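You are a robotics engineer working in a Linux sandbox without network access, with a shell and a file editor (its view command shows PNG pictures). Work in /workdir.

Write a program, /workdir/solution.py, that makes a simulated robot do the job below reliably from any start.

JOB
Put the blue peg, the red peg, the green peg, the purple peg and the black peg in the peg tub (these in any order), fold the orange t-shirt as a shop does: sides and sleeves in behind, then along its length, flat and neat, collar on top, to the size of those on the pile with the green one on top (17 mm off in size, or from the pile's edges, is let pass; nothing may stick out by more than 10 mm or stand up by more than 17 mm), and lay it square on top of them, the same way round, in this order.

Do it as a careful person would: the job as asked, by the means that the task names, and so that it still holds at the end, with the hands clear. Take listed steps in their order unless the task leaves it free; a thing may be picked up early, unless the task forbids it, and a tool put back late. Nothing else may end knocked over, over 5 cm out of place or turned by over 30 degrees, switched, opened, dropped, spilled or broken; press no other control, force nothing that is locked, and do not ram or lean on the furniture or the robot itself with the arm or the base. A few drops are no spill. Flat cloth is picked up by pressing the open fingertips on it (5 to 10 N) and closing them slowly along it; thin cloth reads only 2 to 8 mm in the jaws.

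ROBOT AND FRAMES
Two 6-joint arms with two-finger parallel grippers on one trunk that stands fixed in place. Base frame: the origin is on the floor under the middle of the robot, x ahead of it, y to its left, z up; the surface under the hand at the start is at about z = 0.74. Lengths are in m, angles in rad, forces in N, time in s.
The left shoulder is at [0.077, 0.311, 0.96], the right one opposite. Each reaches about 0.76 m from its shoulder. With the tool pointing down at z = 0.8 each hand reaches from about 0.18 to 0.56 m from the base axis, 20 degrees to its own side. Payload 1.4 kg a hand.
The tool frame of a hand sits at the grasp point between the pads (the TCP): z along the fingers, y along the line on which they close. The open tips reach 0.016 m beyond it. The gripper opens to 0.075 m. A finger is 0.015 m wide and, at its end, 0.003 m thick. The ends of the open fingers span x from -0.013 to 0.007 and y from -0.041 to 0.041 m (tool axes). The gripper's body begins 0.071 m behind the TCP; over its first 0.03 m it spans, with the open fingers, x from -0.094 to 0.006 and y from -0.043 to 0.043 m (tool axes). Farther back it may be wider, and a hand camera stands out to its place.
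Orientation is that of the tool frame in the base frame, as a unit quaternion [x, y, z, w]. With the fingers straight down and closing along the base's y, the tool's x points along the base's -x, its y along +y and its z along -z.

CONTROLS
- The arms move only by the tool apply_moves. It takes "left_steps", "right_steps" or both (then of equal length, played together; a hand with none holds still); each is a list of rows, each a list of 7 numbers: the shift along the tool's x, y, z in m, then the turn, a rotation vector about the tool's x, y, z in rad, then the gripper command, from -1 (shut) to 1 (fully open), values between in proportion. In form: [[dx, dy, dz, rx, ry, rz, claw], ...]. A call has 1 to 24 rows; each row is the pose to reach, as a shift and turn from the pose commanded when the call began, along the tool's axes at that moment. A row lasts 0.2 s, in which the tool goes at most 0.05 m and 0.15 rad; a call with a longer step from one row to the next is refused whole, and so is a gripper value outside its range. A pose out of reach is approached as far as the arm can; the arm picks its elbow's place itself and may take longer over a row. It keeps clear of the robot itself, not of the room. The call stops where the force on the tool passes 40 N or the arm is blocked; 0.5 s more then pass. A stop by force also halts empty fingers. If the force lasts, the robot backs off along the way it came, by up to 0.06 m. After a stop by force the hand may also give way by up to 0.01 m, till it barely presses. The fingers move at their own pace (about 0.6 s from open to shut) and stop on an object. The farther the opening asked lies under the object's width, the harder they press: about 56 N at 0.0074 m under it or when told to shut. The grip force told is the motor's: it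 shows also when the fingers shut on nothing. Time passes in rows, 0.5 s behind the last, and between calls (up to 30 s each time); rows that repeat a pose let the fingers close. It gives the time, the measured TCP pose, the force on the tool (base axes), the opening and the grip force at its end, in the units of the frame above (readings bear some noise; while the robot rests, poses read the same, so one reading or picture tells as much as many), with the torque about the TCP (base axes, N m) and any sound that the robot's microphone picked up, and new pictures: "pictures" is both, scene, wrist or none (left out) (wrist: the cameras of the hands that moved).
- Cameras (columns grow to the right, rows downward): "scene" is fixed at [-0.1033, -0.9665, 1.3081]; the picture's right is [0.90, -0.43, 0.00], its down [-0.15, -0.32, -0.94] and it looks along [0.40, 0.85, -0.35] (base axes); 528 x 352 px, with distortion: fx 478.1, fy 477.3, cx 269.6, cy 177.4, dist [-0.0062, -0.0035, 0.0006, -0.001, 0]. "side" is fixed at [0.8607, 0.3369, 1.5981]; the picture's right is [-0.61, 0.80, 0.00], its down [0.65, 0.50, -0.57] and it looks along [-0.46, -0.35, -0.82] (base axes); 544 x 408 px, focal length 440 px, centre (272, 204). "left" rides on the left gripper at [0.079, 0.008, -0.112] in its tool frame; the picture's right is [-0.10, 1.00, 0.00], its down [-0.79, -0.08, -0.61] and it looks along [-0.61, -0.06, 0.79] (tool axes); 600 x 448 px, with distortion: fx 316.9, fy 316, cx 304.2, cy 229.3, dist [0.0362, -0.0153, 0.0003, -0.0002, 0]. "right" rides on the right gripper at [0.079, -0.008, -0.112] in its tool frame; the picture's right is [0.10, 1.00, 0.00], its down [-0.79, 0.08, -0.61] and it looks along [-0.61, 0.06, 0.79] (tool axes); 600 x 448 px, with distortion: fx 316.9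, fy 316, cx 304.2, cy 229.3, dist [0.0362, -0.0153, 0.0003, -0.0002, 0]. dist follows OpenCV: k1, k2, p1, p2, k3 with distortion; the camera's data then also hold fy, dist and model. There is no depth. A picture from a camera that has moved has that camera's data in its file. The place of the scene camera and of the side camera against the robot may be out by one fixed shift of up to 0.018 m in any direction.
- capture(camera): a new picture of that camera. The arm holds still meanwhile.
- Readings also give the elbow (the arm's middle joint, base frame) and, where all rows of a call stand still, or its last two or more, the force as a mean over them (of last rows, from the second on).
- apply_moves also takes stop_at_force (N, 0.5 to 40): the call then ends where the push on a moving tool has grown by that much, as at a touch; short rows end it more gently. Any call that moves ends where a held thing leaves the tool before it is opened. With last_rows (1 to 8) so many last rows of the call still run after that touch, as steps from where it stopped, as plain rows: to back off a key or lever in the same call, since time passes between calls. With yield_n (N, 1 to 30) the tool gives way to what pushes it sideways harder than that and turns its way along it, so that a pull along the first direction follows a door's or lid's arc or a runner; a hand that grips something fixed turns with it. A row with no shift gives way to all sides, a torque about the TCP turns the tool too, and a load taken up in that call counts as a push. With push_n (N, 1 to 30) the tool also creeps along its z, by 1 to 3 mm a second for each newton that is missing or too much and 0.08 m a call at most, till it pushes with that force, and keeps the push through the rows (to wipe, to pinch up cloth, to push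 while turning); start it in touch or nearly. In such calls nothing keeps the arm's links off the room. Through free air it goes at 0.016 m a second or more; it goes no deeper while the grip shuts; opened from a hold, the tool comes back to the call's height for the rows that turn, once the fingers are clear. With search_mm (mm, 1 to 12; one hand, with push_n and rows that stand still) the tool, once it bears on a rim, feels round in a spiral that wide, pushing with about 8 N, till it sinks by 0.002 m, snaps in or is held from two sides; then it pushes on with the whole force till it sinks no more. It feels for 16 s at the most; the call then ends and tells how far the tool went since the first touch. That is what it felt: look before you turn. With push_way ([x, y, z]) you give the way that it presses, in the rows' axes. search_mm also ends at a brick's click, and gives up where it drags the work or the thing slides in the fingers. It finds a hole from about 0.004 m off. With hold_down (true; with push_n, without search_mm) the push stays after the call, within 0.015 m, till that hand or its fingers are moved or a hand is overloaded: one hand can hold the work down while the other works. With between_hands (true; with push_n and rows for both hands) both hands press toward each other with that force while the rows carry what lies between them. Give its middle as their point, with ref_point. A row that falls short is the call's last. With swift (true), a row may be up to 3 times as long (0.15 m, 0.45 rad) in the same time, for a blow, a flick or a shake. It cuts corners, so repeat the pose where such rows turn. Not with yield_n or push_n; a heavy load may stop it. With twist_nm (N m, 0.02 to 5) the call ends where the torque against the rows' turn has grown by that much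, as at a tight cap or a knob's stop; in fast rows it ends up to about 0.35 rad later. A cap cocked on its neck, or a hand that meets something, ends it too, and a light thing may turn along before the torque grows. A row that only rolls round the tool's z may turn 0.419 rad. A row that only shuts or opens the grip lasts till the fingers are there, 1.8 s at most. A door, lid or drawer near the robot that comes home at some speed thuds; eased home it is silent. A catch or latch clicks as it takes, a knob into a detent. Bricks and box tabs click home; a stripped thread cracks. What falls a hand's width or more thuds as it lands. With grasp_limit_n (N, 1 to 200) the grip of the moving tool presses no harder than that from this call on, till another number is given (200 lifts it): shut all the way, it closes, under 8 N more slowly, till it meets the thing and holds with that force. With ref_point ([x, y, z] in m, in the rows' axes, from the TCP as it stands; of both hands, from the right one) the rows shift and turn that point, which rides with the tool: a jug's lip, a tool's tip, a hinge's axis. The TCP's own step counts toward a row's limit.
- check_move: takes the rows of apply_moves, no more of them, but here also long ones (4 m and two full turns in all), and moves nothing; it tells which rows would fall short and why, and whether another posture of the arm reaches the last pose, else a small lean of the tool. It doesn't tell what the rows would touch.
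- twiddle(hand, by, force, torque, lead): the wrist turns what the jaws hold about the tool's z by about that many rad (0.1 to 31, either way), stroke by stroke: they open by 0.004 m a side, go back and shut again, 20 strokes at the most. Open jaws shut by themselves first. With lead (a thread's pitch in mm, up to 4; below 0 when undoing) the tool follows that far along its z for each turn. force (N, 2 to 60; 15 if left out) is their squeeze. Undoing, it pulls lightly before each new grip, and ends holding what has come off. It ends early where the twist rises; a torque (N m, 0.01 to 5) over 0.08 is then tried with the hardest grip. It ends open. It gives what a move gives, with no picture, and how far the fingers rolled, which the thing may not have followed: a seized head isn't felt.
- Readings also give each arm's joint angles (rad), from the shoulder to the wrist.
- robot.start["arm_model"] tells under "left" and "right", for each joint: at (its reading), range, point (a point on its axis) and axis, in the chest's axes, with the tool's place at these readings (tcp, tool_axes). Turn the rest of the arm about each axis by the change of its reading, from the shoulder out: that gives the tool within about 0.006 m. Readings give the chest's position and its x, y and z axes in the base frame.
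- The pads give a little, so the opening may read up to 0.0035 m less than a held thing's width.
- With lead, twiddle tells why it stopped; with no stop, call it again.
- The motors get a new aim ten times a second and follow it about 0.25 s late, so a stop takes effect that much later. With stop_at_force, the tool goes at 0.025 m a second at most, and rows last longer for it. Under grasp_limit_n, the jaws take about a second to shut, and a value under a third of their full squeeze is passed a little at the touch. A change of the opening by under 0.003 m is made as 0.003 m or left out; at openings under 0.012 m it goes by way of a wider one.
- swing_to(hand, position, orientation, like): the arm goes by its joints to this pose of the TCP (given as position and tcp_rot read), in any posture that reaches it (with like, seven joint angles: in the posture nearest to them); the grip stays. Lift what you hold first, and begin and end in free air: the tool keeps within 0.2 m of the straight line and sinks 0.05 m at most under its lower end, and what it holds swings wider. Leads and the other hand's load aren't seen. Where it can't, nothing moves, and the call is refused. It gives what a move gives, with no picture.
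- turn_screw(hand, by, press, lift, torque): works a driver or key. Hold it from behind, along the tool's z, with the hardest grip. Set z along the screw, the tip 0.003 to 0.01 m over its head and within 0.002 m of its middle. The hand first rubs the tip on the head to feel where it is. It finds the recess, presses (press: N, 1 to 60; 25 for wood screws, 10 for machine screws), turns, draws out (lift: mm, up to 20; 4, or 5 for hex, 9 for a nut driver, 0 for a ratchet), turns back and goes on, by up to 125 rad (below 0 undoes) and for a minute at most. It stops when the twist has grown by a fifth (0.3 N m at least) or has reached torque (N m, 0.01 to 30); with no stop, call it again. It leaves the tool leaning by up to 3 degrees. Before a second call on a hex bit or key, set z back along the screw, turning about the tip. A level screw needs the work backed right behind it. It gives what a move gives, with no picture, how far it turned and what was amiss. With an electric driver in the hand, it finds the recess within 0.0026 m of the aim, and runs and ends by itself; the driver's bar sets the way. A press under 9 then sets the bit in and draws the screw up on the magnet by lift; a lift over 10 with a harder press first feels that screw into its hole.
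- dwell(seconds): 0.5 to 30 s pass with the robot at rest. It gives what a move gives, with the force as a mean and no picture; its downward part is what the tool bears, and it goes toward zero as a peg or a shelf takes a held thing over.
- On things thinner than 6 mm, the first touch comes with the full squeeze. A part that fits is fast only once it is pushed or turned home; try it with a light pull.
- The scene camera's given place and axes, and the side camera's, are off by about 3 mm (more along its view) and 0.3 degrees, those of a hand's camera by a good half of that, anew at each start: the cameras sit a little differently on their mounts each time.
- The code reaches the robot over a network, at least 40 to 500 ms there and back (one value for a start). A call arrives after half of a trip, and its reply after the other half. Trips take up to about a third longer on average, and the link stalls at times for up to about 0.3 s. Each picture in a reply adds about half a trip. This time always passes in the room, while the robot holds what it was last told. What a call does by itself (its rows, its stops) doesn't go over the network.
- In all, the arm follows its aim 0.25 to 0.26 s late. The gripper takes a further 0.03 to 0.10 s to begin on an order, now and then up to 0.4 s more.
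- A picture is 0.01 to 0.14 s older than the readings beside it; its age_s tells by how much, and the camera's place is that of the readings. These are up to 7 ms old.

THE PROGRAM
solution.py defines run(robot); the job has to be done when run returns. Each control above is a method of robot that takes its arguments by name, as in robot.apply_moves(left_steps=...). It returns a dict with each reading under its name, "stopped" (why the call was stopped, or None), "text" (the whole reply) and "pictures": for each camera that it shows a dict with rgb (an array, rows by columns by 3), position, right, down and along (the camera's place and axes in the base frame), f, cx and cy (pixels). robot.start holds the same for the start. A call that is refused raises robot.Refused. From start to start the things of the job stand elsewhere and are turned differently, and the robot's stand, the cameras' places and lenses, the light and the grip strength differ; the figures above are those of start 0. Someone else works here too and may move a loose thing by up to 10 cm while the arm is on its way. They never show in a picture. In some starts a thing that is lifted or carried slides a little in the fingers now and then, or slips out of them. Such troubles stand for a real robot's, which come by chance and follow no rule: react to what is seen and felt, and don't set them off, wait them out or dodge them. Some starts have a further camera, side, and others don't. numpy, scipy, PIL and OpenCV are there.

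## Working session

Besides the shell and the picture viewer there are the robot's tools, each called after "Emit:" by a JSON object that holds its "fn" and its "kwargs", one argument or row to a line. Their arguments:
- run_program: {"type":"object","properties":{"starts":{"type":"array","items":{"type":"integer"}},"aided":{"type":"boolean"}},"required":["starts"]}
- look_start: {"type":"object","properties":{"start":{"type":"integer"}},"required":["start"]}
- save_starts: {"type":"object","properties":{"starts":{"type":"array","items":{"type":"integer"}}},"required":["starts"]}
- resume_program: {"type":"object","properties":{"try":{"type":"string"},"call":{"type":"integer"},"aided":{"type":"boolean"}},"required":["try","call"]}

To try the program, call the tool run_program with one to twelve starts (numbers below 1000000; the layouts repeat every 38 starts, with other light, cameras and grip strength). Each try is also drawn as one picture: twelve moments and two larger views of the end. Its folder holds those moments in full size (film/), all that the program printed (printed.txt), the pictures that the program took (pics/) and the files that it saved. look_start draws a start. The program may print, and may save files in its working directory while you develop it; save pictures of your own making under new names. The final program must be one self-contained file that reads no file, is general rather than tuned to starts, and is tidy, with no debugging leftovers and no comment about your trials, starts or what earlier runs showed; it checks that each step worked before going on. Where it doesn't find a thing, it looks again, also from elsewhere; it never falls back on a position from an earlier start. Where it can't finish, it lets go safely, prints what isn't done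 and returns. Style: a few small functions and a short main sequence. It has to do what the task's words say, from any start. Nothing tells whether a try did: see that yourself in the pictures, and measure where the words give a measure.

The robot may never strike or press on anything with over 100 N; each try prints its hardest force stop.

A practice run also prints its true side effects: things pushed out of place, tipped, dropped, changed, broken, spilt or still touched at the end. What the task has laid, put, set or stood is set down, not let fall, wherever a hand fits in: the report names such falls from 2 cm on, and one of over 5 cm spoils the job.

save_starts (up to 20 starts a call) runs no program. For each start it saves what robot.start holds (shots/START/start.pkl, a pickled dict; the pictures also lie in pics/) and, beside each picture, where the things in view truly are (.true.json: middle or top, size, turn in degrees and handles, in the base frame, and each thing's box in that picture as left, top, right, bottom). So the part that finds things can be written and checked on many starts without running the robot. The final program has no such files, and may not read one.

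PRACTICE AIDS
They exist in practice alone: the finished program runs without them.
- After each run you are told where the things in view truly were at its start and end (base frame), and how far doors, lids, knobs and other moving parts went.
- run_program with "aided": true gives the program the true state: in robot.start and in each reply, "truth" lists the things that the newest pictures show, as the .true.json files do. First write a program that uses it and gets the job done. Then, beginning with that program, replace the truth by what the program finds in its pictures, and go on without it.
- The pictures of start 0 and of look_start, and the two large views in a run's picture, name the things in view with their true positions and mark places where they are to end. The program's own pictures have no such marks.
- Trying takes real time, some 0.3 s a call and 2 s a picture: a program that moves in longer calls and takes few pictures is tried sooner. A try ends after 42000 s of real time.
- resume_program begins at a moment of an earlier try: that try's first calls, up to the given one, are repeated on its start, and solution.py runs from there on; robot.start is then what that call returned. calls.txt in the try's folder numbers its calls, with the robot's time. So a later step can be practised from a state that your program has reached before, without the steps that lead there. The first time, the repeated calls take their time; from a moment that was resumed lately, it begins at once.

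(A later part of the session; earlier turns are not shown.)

```bash
cd /workdir && ls && cat build.sh && wc -l src/*.py dev/*.py && cat src/a_arm.py
```

```text
build.sh
dev
pics
runs
shots
solution.py
src
start0
cat src/a_arm.py src/b_see.py src/c_cloth.py dev/harness.py dev/$1.py > solution.py
  277 src/a_arm.py
  212 src/b_see.py
  256 src/c_cloth.py
  335 dev/base.py
   25 dev/c1.py
   25 dev/c2.py
   31 dev/c3.py
   10 dev/c4.py
   17 dev/c5.py
   66 dev/cal.py
   23 dev/e1.py
   21 dev/e2.py
   68 dev/fake.py
   30 dev/geo.py
   51 dev/harness.py
   26 dev/kin.py
   30 dev/kin0.py
   31 dev/ld.py
   60 dev/lib0.py
   19 dev/mont.py
   15 dev/t1.py
   35 dev/t2.py
   14 dev/t3.py
   19 dev/t4.py
   40 dev/x1.py
   21 dev/x2.py
   23 dev/x_common.py
 1780 total
from functools import cached_property

import cv2
import numpy as np
from scipy.optimize import least_squares
from scipy.spatial.transform import Rotation

rad = np.radians
UP = np.array([0.0, 0.0, 1.0])
TABLE = 0.74
TRAVEL = 0.85                                   # fingertips at this height clear everything on the table
OPEN = 0.075
TIP = np.array([-0.003, 0.0, 0.016])            # middle of the fingertips, from the TCP
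EYE = np.array([0.082, 0.0, -0.128])            # hand camera, from the fingertips
JOINTS = [0, 1, 3, 4, 5, 6]                     # the readings that belong to real joints
DEAD_BAND = rad([0.3, 1.25, 1.05, 1.25, 0.75, 1.05])   # how far friction makes each joint trail
STIFFNESS = np.array([80.0, 80.0, 80.0, 10.0, 10.0, 10.0])


class Failed(Exception):
    """A step that cannot be finished."""


# ---------------------------------------------------------------- geometry

def rot(v):
    return cv2.Rodrigues(np.asarray(v, float))[0]


def rotvec(R):
    return Rotation.from_matrix(R).as_rotvec()


def heading(a):
    return np.array([np.cos(a), np.sin(a), 0.0])


def angle(v):
    return np.arctan2(v[1], v[0])


def wrap(a, period=2 * np.pi):
    return (a + period / 2) % period - period / 2


def at(p, z):
    return np.array([p[0], p[1], z])


def blend(R0, R1, share):
    return R0 @ rot(share * rotvec(R0.T @ R1))


def pointing(yaw, tilt=0.0, side=0.0, spin=0.0):
    """Fingers down, closing across the heading yaw. Tilt swings the tips along it, side to its left,
    and spin turns the hand to the left about its fingers."""
    return rot(yaw * UP) @ rot([side, 0, 0]) @ rot([0, -tilt, 0]) @ rot(spin * UP) @ np.diag([-1.0, 1.0, -1.0])


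def placed(pose, points, z=TABLE):
    """Points given in the frame of a pose (x, y, yaw), in the base frame."""
    points = np.asarray(points, float)
    return at(pose, z) + points[..., :1] * heading(pose[2]) + points[..., 1:2] * heading(pose[2] + np.pi / 2)


def local(pose, points):
    """Base points in the frame of a pose: along its heading, and to the left of it."""
    d = np.asarray(points)[..., :2] - np.asarray(pose[:2])
    return np.stack([d @ heading(pose[2])[:2], d @ heading(pose[2] + np.pi / 2)[:2]], -1)


# ---------------------------------------------------------------- arms

class Arm:
    """Kinematics and planning of one arm. Poses are those of the fingertips. A step is (joints, gap, press)."""

    def __init__(self, start, name):
        model, chest = start["arm_model"][name], np.array(start["chest position"])
        self.name = name
        self.home = np.array(model["at"])[JOINTS]
        self.limits = np.array(model["range"])[JOINTS]
        self.points = np.array(model["point"])[JOINTS] + chest
        self.axes = np.array(model["axis"])[JOINTS]
        self.axes /= np.linalg.norm(self.axes, axis=1, keepdims=True)
        self.tcp = np.array(model["tcp"]) + chest
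        self.frame = Rotation.from_matrix(np.array(model["tool_axes"]).T).as_matrix()
        self.errors, self.shift = np.zeros(15), np.zeros(3)
        self.usual = self.solve(at(self.points[0] + [0.36, 0, 0], TABLE), pointing(0))[0]
        self.white = table_colour(start["pictures"][name]["rgb"])
        self.read(start)
        self.sync()
        self.gap = OPEN

    def read(self, reply):
        self.q = np.array(reply[self.name + "_joint angles"])[JOINTS]
        self.opening = reply[self.name + "_opening"]
        self.reading = (np.array(reply[self.name + "_position"]),
                        Rotation.from_quat(reply[self.name + "_tcp_rot"]).as_matrix())

    def sync(self):
        """Plans on from where the arm is, as the robot does after a stop."""
        self.command, self.aim, self.wanted = self.reading, self.q, self.q
        self.trail, self.bias = np.zeros(6), np.zeros(6)

    def correct(self, errors):
        """Takes joint offsets (6), the camera's mount (6) and the fingertips' error in the usual posture (3)."""
        self.errors = errors
        self.shift = self.chain(self.usual)[0] - self.chain(self.usual + errors[:6])[0] + errors[12:]

    def chain(self, q):
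        """Fingertip position, orientation and Jacobian as the robot reckons them."""
        R, t, points, axes = np.eye(3), np.zeros(3), np.empty((6, 3)), np.empty((6, 3))
        for j in range(6):
            points[j], axes[j] = R @ self.points[j] + t, R @ self.axes[j]
            turn = rot(self.axes[j] * (q[j] - self.home[j]))
            t = t + R @ (self.points[j] - turn @ self.points[j])
            R = R @ turn
        tip = R @ (self.tcp + self.frame @ TIP) + t
        return tip, R @ self.frame, np.vstack([np.cross(axes, tip - points).T, axes.T])

    def corrected(self, q):
        tip, R, J = self.chain(q + self.errors[:6])
        return tip + self.shift, R, J

    def pose(self):
        return self.corrected(self.q)[:2]

    def goal(self):
        return self.corrected(self.aim)[:2]

    def bearing(self, p):
        return angle(np.asarray(p)[:2] - self.points[0, :2])

    def span(self, p):
        return np.linalg.norm(np.asarray(p)[:2] - self.points[0, :2])

    def solve(self, p, R, q=None, margin=0.06):
        """Joint angles for a pose, and by how much they miss it."""
        if q is None:
            a = self.bearing(p - 0.2 * R[:, 2])
            roll = wrap(angle(R[:, 1] + np.cross(UP, -R[:, 0])) - np.pi / 2 - a)
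            q = np.array([a * self.axes[0, 2], 0.8, 1.2, 1.0, 1.57, roll * self.axes[5, 2]])
        low, high = self.limits[:, 0] + margin, self.limits[:, 1] - margin
        low[2], high[2] = 0.40, min(high[2], 2.75)
        for _ in range(30):
            q = np.clip(q, low, high)
            tip, frame, J = self.corrected(q)
            miss = np.r_[p - tip, 0.15 * cv2.Rodrigues(R @ frame.T)[0].ravel()]
            J[3:] *= 0.15
            push = J.T @ miss
            J[:, ((q <= low) & (push < 0)) | ((q >= high) & (push > 0))] = 0
            step = np.linalg.solve(J.T @ J + 1e-4 * np.eye(6), J.T @ miss)
            if np.abs(step).max() < 3e-4:
                break
            q = q + step * min(1.0, 0.5 / np.abs(step).max())
        return np.clip(q, low, high), np.linalg.norm(miss)

    def reaches(self, p, R):
        """Whether the arm can take the pose, with its camera and wrist clear of the trunk."""
        for x, y, z in (p + R @ EYE, p + R @ [-0.04, 0, -0.2]):
            if x < 0.17 and abs(y) < 0.42 and z < 1.08:
                return False
        return self.solve(p, R, margin=0.09)[1] < 1e-3

    def line(self, p, R=None, gap=None, press=0.0, pace=0.03):
        """Steps along a straight line from the last planned pose."""
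        p0, R0 = self.goal()
        turn = rotvec(R0.T @ (R0 if R is None else R))
        count = int(max(1, np.ceil(np.linalg.norm(p - p0) / pace), np.ceil(np.linalg.norm(turn) / 0.11)))
        self.gap = self.gap if gap is None else gap
        steps = []
        for s in np.arange(1, count + 1) / count:
            self.aim = self.solve(p0 + s * (p - p0), R0 @ rot(s * turn), self.aim)[0]
            steps.append((self.aim, self.gap, press))
        return steps

    def swing(self, p, R, gap=None, pace=0.04):
        """Steps through joint space, which cannot run into a joint's limit, and never sag on the way."""
        q0, self.aim = self.aim, self.solve(p, R)[0]
        self.gap, self.bias = self.gap if gap is None else gap, np.zeros(6)
        p0 = self.corrected(q0)[0]
        count = int(max(np.linalg.norm(p - p0), np.abs(self.aim - q0).max() * 0.3) / pace) + 1
        steps = []
        for s in np.arange(1, count + 1) / count:
            q = q0 + s * (self.aim - q0)
            tip, frame = self.corrected(q)[:2]
            floor = p0[2] + s * (p[2] - p0[2])
            steps.append((q if tip[2] > floor - 0.005 else self.solve(at(tip, floor), frame, q)[0], self.gap, 0.0))
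        return steps

    def stay(self, count=1, gap=None, press=0.0):
        self.gap = self.gap if gap is None else gap
        return [(self.aim, self.gap, press)] * count

    def trim(self):
        """Changes the joints' lead so that those that came to rest off their aim go on to it, or back."""
        error, lead = self.aim - self.q, DEAD_BAND * self.trail + self.bias
        pull = self.aim + lead - self.q
        off = np.abs(error) > rad([0.1, 0.15, 0.15, 0.3, 0.3, 0.6])
        lead = np.where(off, np.where(error * pull > 0, lead + error, -0.6 * pull), lead)
        self.trail = np.where(off, np.sign(error), self.trail)
        self.bias = np.clip(lead - DEAD_BAND * self.trail, -rad(2), rad(2))

    def commands(self, steps):
        """TCP commands that lead the joints by their friction and add the wanted downward push."""
        out, last = [], self.command
        for q, gap, press in steps:
            self.trail = np.clip(self.trail + (q - self.wanted) / rad(0.25), -1, 1)
            self.wanted = q
            lead = DEAD_BAND * self.trail + self.bias - press * self.chain(q)[2][2] / STIFFNESS
            tip, R = self.chain(np.clip(q + lead, self.limits[:, 0] + 0.01, self.limits[:, 1] - 0.01))[:2]
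            p, turn = tip - R @ TIP, rotvec(last[1].T @ R)
            count = int(max(np.linalg.norm(p - last[0]) / 0.049, np.linalg.norm(turn) / 0.148)) + 1
            for s in np.arange(1, count + 1) / count:
                out.append((last[0] + s * (p - last[0]), last[1] @ rot(s * turn), 2 * gap / OPEN - 1))
            last = p, R
        return out


class Rig:
    """Both arms and their cameras."""

    def __init__(self, robot):
        self.robot = robot
        self.left, self.right = Arm(robot.start, "left"), Arm(robot.start, "right")

    def move(self, arm, steps, **options):
        """Plays steps; tells whether they ran to their end."""
        rows = arm.commands(steps)
        for part in np.array_split(np.arange(len(rows)), -(-len(rows) // 24)):
            p0, R0 = arm.command
            options[arm.name + "_steps"] = [[*(R0.T @ (p - p0)).tolist(), *rotvec(R0.T @ R).tolist(), float(claw)]
                                            for p, R, claw in (rows[i] for i in part)]
            arm.command = rows[part[-1]][:2]
            reply = self.robot.apply_moves(**options)
            self.left.read(reply)
            self.right.read(reply)
            if reply["stopped"]:
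                arm.sync()
                return False
        return True

    def settle(self, arm, within=0.002):
        """Works off what friction has left of the way, with the hand in free air."""
        for _ in range(3):
            if np.linalg.norm(arm.pose()[0] - arm.goal()[0]) > within:
                arm.trim()
                self.move(arm, arm.stay())

    def go(self, arm, p, R, gap=None):
        """Takes the hand to a pose by a way that clears the things on the table."""
        tip, frame = arm.goal()
        steps = []
        if tip[2] < TRAVEL - 0.01:
            steps += arm.line(at(tip - (TRAVEL - tip[2]) * 0.3 * frame[:, 2], TRAVEL), pace=0.04)
        if p[2] < TRAVEL - 0.01:
            steps += arm.swing(at(p - (TRAVEL - p[2]) * 0.3 * R[:, 2], TRAVEL), R, gap) + arm.line(p)
        else:
            steps += arm.swing(p, R, gap)
        if not self.move(arm, steps):
            raise Failed(f"the {arm.name} arm was stopped on its way")

    def park(self, arm):
        self.go(arm, np.array([0.28, arm.points[0, 1] * 1.4, 1.0]), pointing(0, rad(5)))

    def look(self, arm):
        return Picture(self.robot.capture(camera=arm.name)["pictures"][arm.name], arm)

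    def overlook(self, arm, target, height, yaw):
        """A picture of a place from as straight above as the arm can, the picture's down along yaw."""
        for back in sorted(np.arange(-0.15, 0.5, 0.025), key=abs):
            eye = at(target, TABLE + height) - back * heading(arm.bearing(target))
            R = rot(-np.arctan2(back, height) * heading(arm.bearing(target) + np.pi / 2)) @ pointing(yaw, rad(-22))
            if arm.reaches(eye - R @ EYE, R):
                self.go(arm, eye - R @ EYE, R, OPEN)
                break
        return self.look(arm)
```

```bash
cd /workdir && cat src/b_see.py
```

```text
# ---------------------------------------------------------------- seeing

def table_colour(rgb, known=None):
    """The colour of the bright plain surfaces in a picture, or the known one if it shows few of them."""
    pixels = rgb[::3, ::3].reshape(-1, 3).astype(np.float32) + 1
    plain = pixels[(pixels.min(1) > 0.66 * pixels.max(1)) & (pixels.mean(1) > (60 if known is None else 0.6 * known.mean()))]
    if known is not None and len(plain) < 0.1 * len(pixels):
        return known
    return np.median(plain[plain.sum(1) > 0.85 * np.percentile(plain.sum(1), 90)], 0)


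class Picture:
    """A picture of a hand camera. Its place follows the arm's calibration."""

    def __init__(self, data, arm):
        self.arm, self.q = arm, arm.q
        self.colour = cv2.GaussianBlur(data["rgb"].astype(np.float32), (0, 0), 0.8) / table_colour(data["rgb"], arm.white)
        self.K = np.array([[data["f"], 0, data["cx"]], [0, data.get("fy", data["f"]), data["cy"]], [0, 0, 1.0]])
        self.dist = np.array(data.get("dist", np.zeros(5)), float)
        tip, R = arm.chain(self.q)[:2]
        self.mount = R.T @ (data["position"] - tip), R.T @ np.array([data["right"], data["down"], data["along"]]).T

    def place(self):
        tip, R = self.arm.corrected(self.q)[:2]
        return tip + R @ (self.mount[0] + self.arm.errors[6:9]), R @ rot(self.arm.errors[9:12]) @ self.mount[1]

    def rays(self, pixels):
        if not len(pixels):
            return np.zeros((0, 3))
        flat = cv2.undistortPoints(np.asarray(pixels, float).reshape(-1, 1, 2), self.K, self.dist)[:, 0]
        rays = np.c_[flat, np.ones(len(flat))]
        return rays / np.linalg.norm(rays, axis=1, keepdims=True)

    def ground(self, pixels, z):
        """Where the pixels' rays meet the height z."""
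        c, R = self.place()
        d = self.rays(pixels) @ R.T
        return c + d * ((z - c[2]) / np.minimum(d[:, 2], -1e-3))[:, None]

    def sample(self, image, points):
        """An image's values at a grid of base points; NaN where these are not seen."""
        c, R = self.place()
        seen = (points - c) @ R
        flat = seen[..., :2] / np.maximum(seen[..., 2:], 1e-4)
        r2 = np.minimum((flat ** 2).sum(-1, keepdims=True), 3)
        xy = flat * (1 + self.dist[0] * r2 + self.dist[1] * r2 ** 2) * self.K.diagonal()[:2] + self.K[:2, 2]
        xy = np.clip(xy, -9, 2000).astype(np.float32)
        return cv2.remap(np.where(self.hidden, np.nan, image).astype(np.float32), xy[..., 0], xy[..., 1],
                         cv2.INTER_LINEAR, borderValue=np.nan)

    @cached_property
    def dark(self):
        _, saturation, value = self.hsv
        return (value < 0.2) | ((value < 0.38) & (saturation < 0.45))

    @cached_property
    def hidden(self):
        """The robot's own dark parts and the picture's border."""
        labels = cv2.connectedComponents(self.dark.astype(np.uint8))[1]
        own = np.isin(labels, labels[-1][labels[-1] > 0]).astype(np.uint8)
        own[[0, -1]] = own[:, [0, -1]] = 1
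        return cv2.dilate(own, np.ones((7, 7))) > 0

    @cached_property
    def hsv(self):
        return np.moveaxis(cv2.cvtColor(self.colour, cv2.COLOR_RGB2HSV), -1, 0)

    def mask(self, name):
        hue, saturation, value = self.hsv
        if name == "black":
            found = self.dark & (saturation < 0.6) & ~self.hidden
        else:
            middle, reach, least = HUES[name]
            found = (np.abs(wrap(hue - middle, 360)) < reach) & (saturation > least) & (saturation * value > 0.09)
        return cv2.morphologyEx(found.astype(np.uint8), cv2.MORPH_OPEN, np.ones((3, 3)))

    def blobs(self, name, least=100):
        """For each patch of a colour, the pixels of its outline that are seen steeply and not hidden."""
        found, across = [], np.arange(-4, 5.01, 0.5)
        for c in cv2.findContours(self.mask(name), cv2.RETR_EXTERNAL, cv2.CHAIN_APPROX_NONE)[0]:
            if cv2.contourArea(c) < least:
                continue
            t = (np.roll(c, -3, 0) - np.roll(c, 3, 0))[:, 0]
            keep = ~self.hidden[c[:, 0, 1], c[:, 0, 0]] & t.any(1)
            keep &= (self.rays(c[:, 0]) @ self.place()[1].T)[:, 2] < -0.4
            if keep.sum() < 12:
                continue
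            c, n = c[keep, 0], (np.c_[-t[:, 1], t[:, 0]] / np.linalg.norm(t + 1e-6, axis=1, keepdims=True))[keep]
            xy = (c[:, None] + n[:, None] * across[:, None]).astype(np.float32)
            v = cv2.remap(self.colour, xy[..., 0], xy[..., 1], cv2.INTER_LINEAR, borderMode=cv2.BORDER_REPLICATE)
            if name != "black":
                v = v - v.mean(2, keepdims=True)
            step = v[:, :1] - v[:, -1:]
            share = np.clip(((v - v[:, -1:]) * step).sum(2) / ((step ** 2).sum(2) + 1e-6), 0, 1)
            found.append(c + n * (across[0] - 0.25 + 0.5 * share.sum(1, keepdims=True)))
        return found

    @cached_property
    def cloth(self):
        """The outline of the orange shirt, as pixels."""
        return np.vstack([np.zeros((0, 2))] + self.blobs("orange", 1500))


HUES = {"orange": (23, 11, 0.5), "yellow": (52, 14, 0.5), "green": (135, 45, 0.2),
        "red": (355, 14, 0.5), "blue": (215, 28, 0.4), "purple": (280, 32, 0.3)}


def fit_box(pic, pixels, heights, size=None):
    """Pose (x, y, yaw along its length) and size of a box that fills an outline between some heights."""
    layers = np.array([pic.ground(pixels, z)[:, :2] for z in heights])
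    (x, y), sides, turn = cv2.minAreaRect((layers.mean(0) * 1000).astype(np.float32))
    guess = np.array([x / 1000, y / 1000, rad(turn + 90 * (sides[0] < sides[1])), max(sides) / 1000, min(sides) / 1000])

    def misfit(v):
        return (np.abs(local(v, layers)) - (v[3:] if size is None else np.array(size)) / 2).max(2).min(0)

    for scale in (0.006, 0.0015):
        guess = least_squares(misfit, guess, loss="cauchy", f_scale=scale, x_scale=[1, 1, 10, 1, 1]).x
    return guess[:3], guess[3:], np.median(np.abs(misfit(guess)))


# The shirt's outline as it lies open: distance from the hem, and from the middle line.
HALF = np.array([[0.0, 0.166], [0.267, 0.166], [0.2505, 0.2045], [0.3444, 0.2615], [0.4028, 0.1653],
                 [0.4424, 0.0674], [0.4536, 0.0543], [0.4428, 0.0311], [0.439, 0.0]])
OUTLINE = np.vstack([HALF, HALF[-2::-1] * [1, -1]])
CLOTH = TABLE + 0.002


def match_shirt(pics):
    """The rough pose (middle of the hem, heading to the collar) of the open shirt, and how well it fits."""
    cell = 0.005
    grid = np.stack(np.meshgrid(np.arange(-0.1, 1.2, cell), np.arange(-1.0, 0.6, cell), [CLOTH], indexing="ij"), -1)[:, :, 0]
    seen = np.sign(np.nansum([p.sample(2.0 * p.mask("orange") - 1, grid) for p in pics], 0)).astype(np.float32)
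    best = 0, None
    for yaw in rad(np.arange(-40, 41, 4)):
        inside = np.zeros((160, 160), np.uint8)
        cv2.fillPoly(inside, [np.int32(placed((0.2, 0.4, yaw), OUTLINE)[:, 1::-1] / cell)], 1)
        template = 2.0 * inside - cv2.dilate(inside, np.ones((17, 17)))
        _, score, _, (col, row) = cv2.minMaxLoc(cv2.matchTemplate(seen, template.astype(np.float32), cv2.TM_CCORR))
        if score / np.abs(template).sum() > best[0]:
            best = score / np.abs(template).sum(), np.r_[grid[row, col, :2] + [0.2, 0.4], yaw]
    return best[::-1]


def nearest_side(points, polygon):
    """For each point, the index of the nearest side of a polygon and the distance to it."""
    d = np.roll(polygon, -1, 0) - polygon
    t = np.clip(((points[:, None] - polygon) * d).sum(2) / (d * d).sum(1), 0, 1)
    gap = np.linalg.norm(points[:, None] - polygon - t[..., None] * d, axis=2)
    return gap.argmin(1), gap.min(1)


def fit_shirt(pics, shirt, arm=None, beyond=-1.0):
    """Fits the shirt's pose to its outline left of `beyond`; with an arm, also that arm's errors."""
    spread = np.r_[rad([1.0, 0.8, 1.3, 2.5, 2.0, 2.5]), [0.002] * 3, rad([0.3] * 3), [0.003] * 3]

    def misfit(x, views):
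        if arm:
            arm.correct(x[3:])
        corners, out = placed(x[:3], OUTLINE, CLOTH), []
        for pic, rays, sides in views:
            c, R = pic.place()
            n = np.cross(corners - c, np.roll(corners, -1, 0) - c)
            out.append(pic.K[0, 0] * ((n / np.linalg.norm(n, axis=1, keepdims=True))[sides] * (rays @ R.T)).sum(1))
        return np.concatenate(out)

    def cost(x, views, scale):
        e = misfit(x, views)
        return np.r_[0.3 * e / (1 + (e / scale) ** 2) ** 0.3, (x[:3] - shirt) / 0.1, x[3:] / spread[:len(x) - 3]]

    x = np.r_[shirt, arm.errors if arm else []]
    for scale in (20, 8, 3, 1.5, 1.5):
        views = []
        for pic in pics:
            points = local(x[:3], pic.ground(pic.cloth[::6], CLOTH))
            sides, gap = nearest_side(points, OUTLINE)
            keep = (gap < 0.06) & (points[:, 1] > beyond)
            views.append((pic, pic.rays(pic.cloth[::6][keep]), sides[keep]))
        if sum(len(v[1]) for v in views) < 30:
            raise Failed("too little of the shirt is seen")
        x = least_squares(cost, x, args=(views, scale), x_scale=0.01, max_nfev=6).x
    return x[:3], np.median(np.abs(misfit(x, views)))


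def cloth_points(pics, frame, z=TABLE + 0.005):
    """The shirt's outline in some pictures, in a frame."""
    return local(frame, np.vstack([p.ground(p.cloth, z) for p in pics]))


def table_edge(pics, shirt):
    """How far the table goes on in front of the hem."""
    x = np.arange(-0.16, 0.0, 0.002)
    best = 0.1, 0.16
    for turn in rad(np.arange(-8, 9, 2)):
        grid = placed((*shirt[:2], shirt[2] + turn), np.stack(np.meshgrid(x, np.arange(-0.1, 0.1, 0.005)), -1))
        light = np.vstack([p.sample(p.colour.mean(2), grid) for p in pics])
        step = np.ma.median(np.ma.masked_invalid(light[:, 3:] - light[:, :-3]), 0).filled(0)
        best = max(best, (step.max(), -x[step.argmax()] - 0.003))
    return best[1]


def see_pile(pic):
    """Pose (middle, heading to the collar) and size of the green shirt; its print lies away from the collar."""
    for pixels in sorted(pic.blobs("green", 1500), key=len, reverse=True):
        pose, size, error = fit_box(pic, pixels, TABLE + np.array([0.028, 0.036]))
        spots = np.stack(np.meshgrid(np.linspace(-0.4, 0.4, 60) * size[0], np.linspace(-0.35, 0.35, 30) * size[1]), -1)
        printed = pic.sample(pic.colour[..., 0] > 0.6, placed(pose, spots, TABLE + 0.04)) > 0.5
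        if 0.15 < size[1] < size[0] < 0.3 and error < 0.004 and printed.any():
            return np.r_[pose[:2], wrap(pose[2] + np.pi * (spots[printed, 0].mean() > 0))], size
    return None
```

```bash
cd /workdir && cat src/c_cloth.py; cat dev/harness.py dev/x2.py
```

```text
# ---------------------------------------------------------------- the shirt

P = dict(gap=0.028, out=0.004, dip=4, press=4.0, follow=0.0, lay=15, hem_c=0.010, tip_c=0.006, peak=0.7, shut="rows",
         hem_line=0.089, tip_line=0.092, hem_u=0.02, lgap=0.04, ldip=8, lpeak=0.11, llay=15, lend=0.415, pgap=0.06, ptilt=25, pout=0.01)


def find_shirt(rig):
    """Finds the open shirt and calibrates the right arm on its outline."""
    arm, pics = rig.right, []
    for place, yaw in (((0.42, -0.25), 90), ((0.45, -0.25), -70), ((0.45, 0.0), 70), ((0.55, -0.5), -90)):
        pics.append(rig.overlook(arm, place, 0.4, rad(yaw)))
        shirt, score = match_shirt(pics)
        if score > 0.55 and len(pics) > 1:
            break
    if score < 0.45:
        raise Failed("the orange t-shirt was not found")
    for place, height, yaw in (((0.0, -0.12), 0.3, -80), ((0.32, -0.22), 0.2, -10), ((0.36, 0.15), 0.28, 30),
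                               ((0.02, 0.14), 0.18, 70)):
        pics.append(rig.overlook(arm, placed(shirt, place), height, rad(yaw)))
    shirt, error = fit_shirt(pics, shirt, arm)
    edge = table_edge(pics, shirt)
    note(rig, "found", shirt, "err", error, "edge", edge, "offs", np.degrees(arm.errors[:6]), arm.errors[6:9], arm.errors[12:])
    return shirt, edge


def find_pile(rig, shirt):
    """The pose and size of the pile's top shirt."""
    arm = rig.right
    for place in ((0.17, -0.4), (0.35, -0.42), (0.0, -0.42), (0.17, -0.6)):
        seen = see_pile(rig.overlook(arm, placed(shirt, place), 0.42, rad(-90)))
        if seen:
            pile, size = see_pile(rig.overlook(arm, seen[0], 0.42, seen[0][2] - np.pi / 2)) or seen
            note(rig, "pile", pile, size, "first", *seen)
            return pile, size
    raise Failed("the pile with the green t-shirt was not found")


def upright(arm, p, yaw, side=0.0, spin=0.0, tilt=0):
    """The hand's orientation nearest to a wanted tilt with which it reaches a place and the air above it."""
    for t in sorted(range(-25, 61 if spin else 51, 5), key=lambda t: abs(t - tilt - 1)):
        R = pointing(yaw, rad(t), side, spin)
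        if arm.reaches(p, R) and arm.reaches(p + 0.02 * UP - 0.03 * R[:, 2], R):
            return R
    raise Failed(f"the place {np.round(p[:2], 2)} is out of reach")


def touch(rig, arm, p, R, gap, press):
    """Sets the open fingertips down and presses them on."""
    if np.linalg.norm(arm.goal()[0] - p) > 0.09:
        rig.go(arm, p + 0.012 * UP - 0.04 * R[:, 2], R, gap)
    rig.move(arm, arm.line(p + 0.012 * UP, R, gap, pace=0.02))
    rig.settle(arm)
    rig.move(arm, arm.line(p, pace=0.007) + arm.stay(press=press))
    note(rig, "touch", arm=arm, snap=True)


def pinch(rig, arm, edge, inward, R, gap, out):
    """Pinches an edge up: one fingertip goes on the table beside it, the other on the cloth."""
    across = R[:, 1] * np.sign(R[:, 1] @ inward)
    start = at(edge, TABLE + 0.001) - out * inward + gap / 2 * across
    end = at(start + P["follow"] * (gap / 2 - 0.002) * across, TABLE + 0.001)
    touch(rig, arm, start, R, gap, P["press"])
    steps = []
    if P["shut"] == "rows":
        widths = np.linspace(gap, 0.013, int((gap - 0.013) / 0.007) + 2)[1:]
        for i, width in enumerate([*widths, 0, 0, 0]):
            steps += arm.line(end + (start - end) * width / gap, gap=width, press=P["press"] * (1 - 0.1 * (i % 2)))
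        rig.move(arm, steps)
    elif P["shut"] == "ease":
        widths = np.linspace(gap, 0.013, int((gap - 0.013) / 0.007) + 2)[1:]
        for i, (width, press) in enumerate([(w, P["press"]) for w in widths] + [(0, P["press"]), (0, 1), (0, 0), (0, -2)]):
            steps += arm.line(end + (start - end) * width / gap, gap=width, press=press * (1 - 0.1 * (i % 2)))
        rig.move(arm, steps)
    elif P["shut"] == "one":
        rig.move(arm, arm.line(end, gap=0.0, press=P["press"]))
    elif P["shut"] == "limit":
        rig.move(arm, arm.line(end, gap=0.0, press=P["press"]), grasp_limit_n=40)
    note(rig, "shut", arm=arm, snap=True)
    return arm.opening > 0.001


def outermost(pic, guess, outward, z=CLOTH, within=0.07):
    """The point of the shirt's outline near a guess that lies farthest out."""
    points = pic.ground(pic.cloth, z)
    points = points[np.linalg.norm(points[:, :2] - guess[:2], axis=1) < within]
    if len(points) < 10:
        raise Failed("the shirt's edge is not where it should be")
    return points[np.argsort(points @ outward)[-3:]].mean(0)


def hover(rig, arm, p, R):
    """A picture from just above a place that the hand is going to touch."""
    rig.go(arm, p + 0.02 * UP - 0.045 * R[:, 2], R, OPEN)
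    return rig.look(arm)


def bring_near(rig, shirt, edge):
    """Slides the open shirt toward the robot till both sleeves are within reach."""
    arm = rig.right
    room = min(edge - 0.012, shirt[0] - 0.235)

    def far(shift):
        return max(arm.span(placed(shirt, (0.34, v)) + shift) for v in (-0.25, 0.25))

    ways = [d * heading(np.pi + a) for d in np.arange(0, 0.2, 0.01) for a in rad(np.arange(-20, 61, 10))]
    ways = [w for w in ways if -w[0] <= max(room, 0)]
    shift = min(ways, key=lambda w: max(far(w), 0.625) + 0.15 * np.linalg.norm(w) + 0.15 * abs(w[1]))
    note(rig, "pull", shift, "far", far(0), far(shift))
    if np.linalg.norm(shift) < 0.015:
        return shirt
    p = placed(shirt, (0.235, 0), CLOTH) + 0.15 * shift / np.linalg.norm(shift)
    R = upright(arm, p + shift, shirt[2])
    touch(rig, arm, p, R, OPEN, 3.0)
    rig.move(arm, arm.line(p + shift, press=3.0, pace=0.012) + arm.stay(press=2.5) + arm.line(p + shift + 0.02 * UP))
    pics = [rig.overlook(arm, placed(shirt, (0.22, v)) + shift, 0.4, rad(yaw)) for v, yaw in ((0.05, 90), (-0.05, -80))]
    shirt = fit_shirt(pics, shirt + shift)[0]
    note(rig, "pulled", shirt, pics=pics)
    return shirt


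def fold_corner(rig, shirt, side, corner, outward, shift, line, slack, height):
    """Lays a corner of the shirt over a fold line that runs along it."""
    arm = rig.right
    inward = -side * heading(shirt[2] + np.pi / 2)
    guess = placed(shirt, corner * [1, side], CLOTH)
    R = upright(arm, guess + shift * heading(shirt[2]), shirt[2], side * rad(-P["dip"]))
    for attempt in range(2):
        seen = outermost(hover(rig, arm, guess, R), guess, heading(shirt[2] + side * outward))
        note(rig, "corner off", local(shirt, seen) - corner * [1, side])
        if pinch(rig, arm, seen + shift * heading(shirt[2]), inward, R, P["gap"], P["out"]):
            break
    else:
        raise Failed("a corner of the shirt could not be pinched")
    start = arm.goal()[0]
    held = corner[1] + P["out"] - P["gap"] / 2 * (1 + P["follow"])
    end = placed(shirt, (corner[0] + shift, side * (2 * line - held + slack)), TABLE + height)
    R1 = upright(arm, end, shirt[2], side * rad(P["lay"]))
    steps = []
    for a in np.linspace(0, np.pi, int(np.linalg.norm(end - start) / 0.015) + 2)[1:]:
        share = 0.3 * (1 - np.cos(a)) + 0.4 * a / np.pi
        steps += arm.line(start + share * (end - start) + P["peak"] * (held - line) * np.sin(a) * UP, blend(R, R1, share))
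    done = rig.move(arm, steps)
    note(rig, "laid", done, arm=arm, snap=True)
    rig.move(arm, arm.line(end + 0.004 * inward, gap=0.02) + arm.line(end + 0.008 * inward)
             + arm.line(end + 0.025 * inward + 0.006 * UP, pace=0.01) + arm.line(end + 0.03 * inward + 0.04 * UP))
    return done


def widths(pics, shirt, side):
    """How far the outline lies from the middle line on one side, at some distances from the hem."""
    points = cloth_points(pics, shirt) * [1, side]
    near = [points[(np.abs(points[:, 0] - u) < 0.025) & (points[:, 1] > 0.03), 1] for u in (0.04, 0.13, 0.22, 0.31, 0.39)]
    return np.array([np.median(v) if len(v) else np.nan for v in near])


def fold_sides(rig, shirt):
    arm = rig.right
    for side in (-1, 1):
        fold_corner(rig, shirt, side, HALF[0], rad(135), P["hem_u"], P["hem_line"], P["hem_c"], 0.012)
        fold_corner(rig, shirt, side, HALF[3], rad(76), -0.003, P["tip_line"], P["tip_c"], 0.012 if side < 0 else 0.02)
        pics = [rig.overlook(arm, placed(shirt, (0.22, 0)), 0.38, shirt[2] + np.pi / 2)]
        if side < 0:
            pics.append(rig.overlook(arm, placed(shirt, (0.22, 0.13)), 0.38, shirt[2] + np.pi / 2))
            new = fit_shirt(pics, shirt, beyond=-0.04)[0]
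            note(rig, "moved", new - shirt)
            shirt = new
        note(rig, "widths", widths(pics, shirt, -1), widths(pics, shirt, 1), pics=pics[:1])
    a, b = widths(pics, shirt, -1), widths(pics, shirt, 1)
    ok = np.isfinite(a + b)
    slope, middle = np.polyfit(np.array([0.04, 0.13, 0.22, 0.31, 0.39])[ok], ((b - a) / 2)[ok], 1)
    points = cloth_points(pics, shirt)
    hem = np.median(points[(points[:, 0] < 0.04) & (np.abs(points[:, 1]) < 0.06), 0])
    return np.r_[placed(shirt, (hem, middle))[:2], shirt[2] + slope]


def fold_length(rig, strip):
    """Lays the hem on the shoulders."""
    arm = rig.right
    ahead = heading(strip[2])
    guess = placed(strip, (0, 0))
    R = upright(arm, guess + 0.015 * ahead, strip[2], spin=np.pi / 2, tilt=P["ldip"]) 
    for attempt in range(2):
        seen = outermost(hover(rig, arm, guess, R), guess, -ahead, within=0.03)
        if pinch(rig, arm, placed(strip, (local(strip, seen)[0], 0)), ahead, R, P["lgap"], 0.004):
            break
    else:
        raise Failed("the hem could not be pinched")
    start = arm.goal()[0]
    end = placed(strip, (P["lend"] - 0.012, 0), TABLE + 0.025)
    R1 = upright(arm, end, strip[2], spin=np.pi / 2, tilt=-P["llay"])
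    steps = []
    for a in np.linspace(0, np.pi, 22)[1:]:
        share = 0.3 * (1 - np.cos(a)) + 0.4 * a / np.pi
        p = start + share * (end - start) + P["lpeak"] * np.sin(a) * UP
        steps += arm.line(p, upright(arm, p, strip[2], spin=np.pi / 2, tilt=P["ldip"] - share * (P["ldip"] + P["llay"])))
    done = rig.move(arm, steps[:10])
    note(rig, "half", done, arm=arm, snap=True)
    done = done and rig.move(arm, steps[10:])
    note(rig, "laid", done, arm=arm, snap=True)
    end = arm.goal()[0]
    rig.move(arm, arm.line(end + 0.004 * ahead, gap=0.025) + arm.line(end + 0.008 * ahead)
             + arm.line(end + 0.025 * ahead + 0.006 * UP, pace=0.01) + arm.line(end + 0.025 * ahead + 0.05 * UP))
    return see_packet(rig, np.r_[placed(strip, (0.33, 0))[:2], strip[2]], TABLE)


def see_packet(rig, guess, z):
    pic = rig.overlook(rig.right, guess, 0.36, guess[2] + (np.pi / 2 if z == TABLE else -np.pi / 2))
    pose, size, error = fit_box(pic, pic.cloth[::2], z + np.array([0.004, 0.014]))
    pose[2] = guess[2] + wrap(pose[2] - guess[2], np.pi)
    note(rig, "packet", pose, size, error, pics=[pic])
    return pose, size


def lay_on_pile(rig, packet, size, pile):
    """Lifts the folded shirt by its fold, turns it over in the air and draws it onto the pile."""
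    arm = rig.right
    ahead = heading(packet[2])
    guess = placed(packet, (-size[0] / 2, 0))
    R = upright(arm, guess + 0.015 * ahead, packet[2], spin=np.pi / 2, tilt=P["ptilt"])
    seen = outermost(hover(rig, arm, guess, R), guess, -ahead, TABLE + 0.008, 0.03)
    if not pinch(rig, arm, placed(packet, (local(packet, seen)[0], 0)), ahead, R, P["pgap"], P["pout"]):
        raise Failed("the folded shirt could not be pinched")
    start, hang = arm.goal()[0], size[0] - 0.015
    top = at(start + 0.1 * ahead, TABLE + hang + 0.075)
    done = rig.move(arm, arm.line(start + 0.04 * UP, pace=0.015) + arm.line(top, upright(arm, top, packet[2], spin=np.pi / 2, tilt=15), pace=0.025))
    note(rig, "lifted", done, arm=arm, snap=True)
    end = placed(pile, (-0.229 / 2 + 0.012, 0), TABLE + 0.042 + 0.012)
    ways = [(beyond, share, tilt) for beyond in np.arange(0.03, -0.1, -0.015) for share in (0, 0.33, 0.67, 1) for tilt in (30, 45, 60, 75, 85)]
    for beyond, share, tilt in sorted(ways, key=lambda w: -w[0] + 0.02 * w[1] + 0.0001 * w[2]):
        over = at(end + (hang + beyond - 0.03 * np.sin(rad(tilt))) * heading(pile[2]), top[2])
        R = pointing(pile[2] + share * wrap(arm.bearing(over) - pile[2]), rad(tilt), spin=-np.pi / 2)
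        if arm.reaches(over, R):
            break
    note(rig, "way", beyond, share, tilt)
    done = rig.move(arm, arm.swing(over, R, pace=0.022) + arm.stay(2))
    note(rig, "over", beyond, done, arm=arm, snap=True)
    for share in np.linspace(0, 1, 11):
        try:
            R1 = upright(arm, end, pile[2] + share * wrap(arm.bearing(end) - pile[2]), spin=-np.pi / 2, tilt=55)
            break
        except Failed:
            pass
    note(rig, "end skew", share * np.degrees(wrap(arm.bearing(end) - pile[2])))
    low = at(over, end[2] + hang - 0.025)
    steps = arm.line(low, pace=0.02)
    for share in np.linspace(0, 1, 16)[1:]:
        p = low + share * (end - low)
        steps += arm.line(at(p, end[2] + (low[2] - end[2]) * (1 - share) ** 1.15), blend(R, R1, share))
    done = rig.move(arm, steps)
    rig.settle(arm)
    note(rig, "down", done, arm=arm, snap=True)
    back = -heading(pile[2])
    rig.move(arm, arm.line(end + 0.002 * back, gap=0.035) + arm.line(end + 0.004 * back) + arm.line(end + 0.045 * back + 0.008 * UP, pace=0.012))
    see_packet(rig, pile, TABLE + 0.042)


# ---------------------------------------------------------------- development harness
import os, pickle, time, traceback
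np.set_printoptions(precision=4, suppress=True, linewidth=200)
T0 = time.time()
def say(*a):
    with open('dev.txt', 'a') as f:
        print('[%5.1f|%4.0f]' % (Spy.t, time.time() - T0), *[round(float(x), 4) if isinstance(x, (float, np.floating)) else x for x in a], file=f)
class Spy:
    t = 0.0
    def __init__(s, robot):
        s.r = robot; s.start = robot.start; s.Refused = robot.Refused; s.n = 0; s.log = []; s.truth = robot.start.get('truth'); s.last = robot.start
    def __getattr__(s, name):
        f = getattr(s.r, name)
        def call(**kw):
            r = f(**kw); s.n += 1
            Spy.t = r.get('t', Spy.t); s.truth = r.get('truth', s.truth)
            if 'left_opening' in r: s.last = r
            if r.get('stopped'): say('STOPPED', s.n, r['stopped'][:70])
            s.log.append((name, dict(kw), {k: v for k, v in r.items() if k not in ('pictures', 'text')}))
            return r
        return call
def start_no():
    import re
    m = re.search(r'start(\d+)', os.getcwd()); return int(m.group(1)) if m else 0
SNAP = [0]
def ortho(pic, z=0.745, x=(0.12, 0.84), y=(-0.9, 0.15), res=0.0015):
    X, Y = np.meshgrid(np.arange(x[1], x[0], -res), np.arange(y[1], y[0], -res), indexing='ij')
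    G = np.stack([X, Y, np.full(X.shape, z)], -1)
    return np.nan_to_num(np.dstack([pic.sample(pic.colour[..., k], G) for k in (2, 1, 0)]) * 215).clip(0, 255).astype(np.uint8)
def keep(im, tag):
    SNAP[0] += 1; cv2.imwrite('s%02d_%s.jpg' % (SNAP[0], tag), im, [1, 93])
def note(rig, tag, *a, arm=None, snap=False, pics=()):
    r = rig.robot
    if arm:
        p, R = arm.pose(); g, G = arm.goal(); h = arm.name
        a += ('err', ((p - g) * 1000).round(1), 'tilt %.0f' % np.degrees(np.arccos(-R[2, 2])), 'Fz', r.last[h + '_contact_force'][2], 'open', arm.opening, 'grip', r.last[h + '_gripper_force'])
    if pics and r.truth:
        a += tuple('top %.3f' % t['top_z'] for t in r.truth if 'orange' in t['name'])
    say('#%d' % r.n, tag, *a)
    if snap: keep(r.capture(camera=arm.name)['pictures'][arm.name]['rgb'][..., ::-1], tag)
    for p in pics: keep((p.colour[..., ::-1] * 215).clip(0, 255).astype(np.uint8), tag)
def run(robot):
    spy = Spy(robot)
    try:
        experiment(spy)
    except Exception:
        say(traceback.format_exc()[-700:]); print(traceback.format_exc()[-200:])
    finally:
        pickle.dump((robot.start, spy.log), open('log.pkl', 'wb'))

V = {
    6: {}, 13: dict(shut='one'), 26: dict(shut='ease', lpeak=0.07), 16: dict(shut='limit', ptilt=45, pgap=0.05),
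    22: dict(follow=1.0, lpeak=0.15), 12: dict(dip=0, out=-0.004, gap=0.034, lay=0, ptilt=10), 27: dict(press=1.5, lay=30, llay=30),
    10: dict(gap=0.04, out=0.008, follow=1.0, lgap=0.05, ptilt=45),
    9: {}, 34: dict(shut='ease'), 24: dict(follow=1.0), 17: dict(shut='one', dip=8),
}
def experiment(robot):
    P.update(V.get(start_no() % 38, {})); say(V.get(start_no() % 38))
    rig = Rig(robot)
    rig.park(rig.left)
    shirt, edge = find_shirt(rig)
    pile, size = find_pile(rig, shirt)
    rig.park(rig.right)
    for place, h, yaw in (((0.33, 0.12), 0.4, -90), ((0.5, 0.15), 0.4, -80), (placed(shirt, (0.05, 0.17)), 0.25, -60), ((0.4, 0.25), 0.35, 70)):
        rig.overlook(rig.left, place, h, rad(yaw))
    rig.park(rig.left)
    shirt = bring_near(rig, shirt, edge)
    strip = fold_sides(rig, shirt)
    packet, size = fold_length(rig, strip)
    lay_on_pile(rig, packet, size, pile)
```

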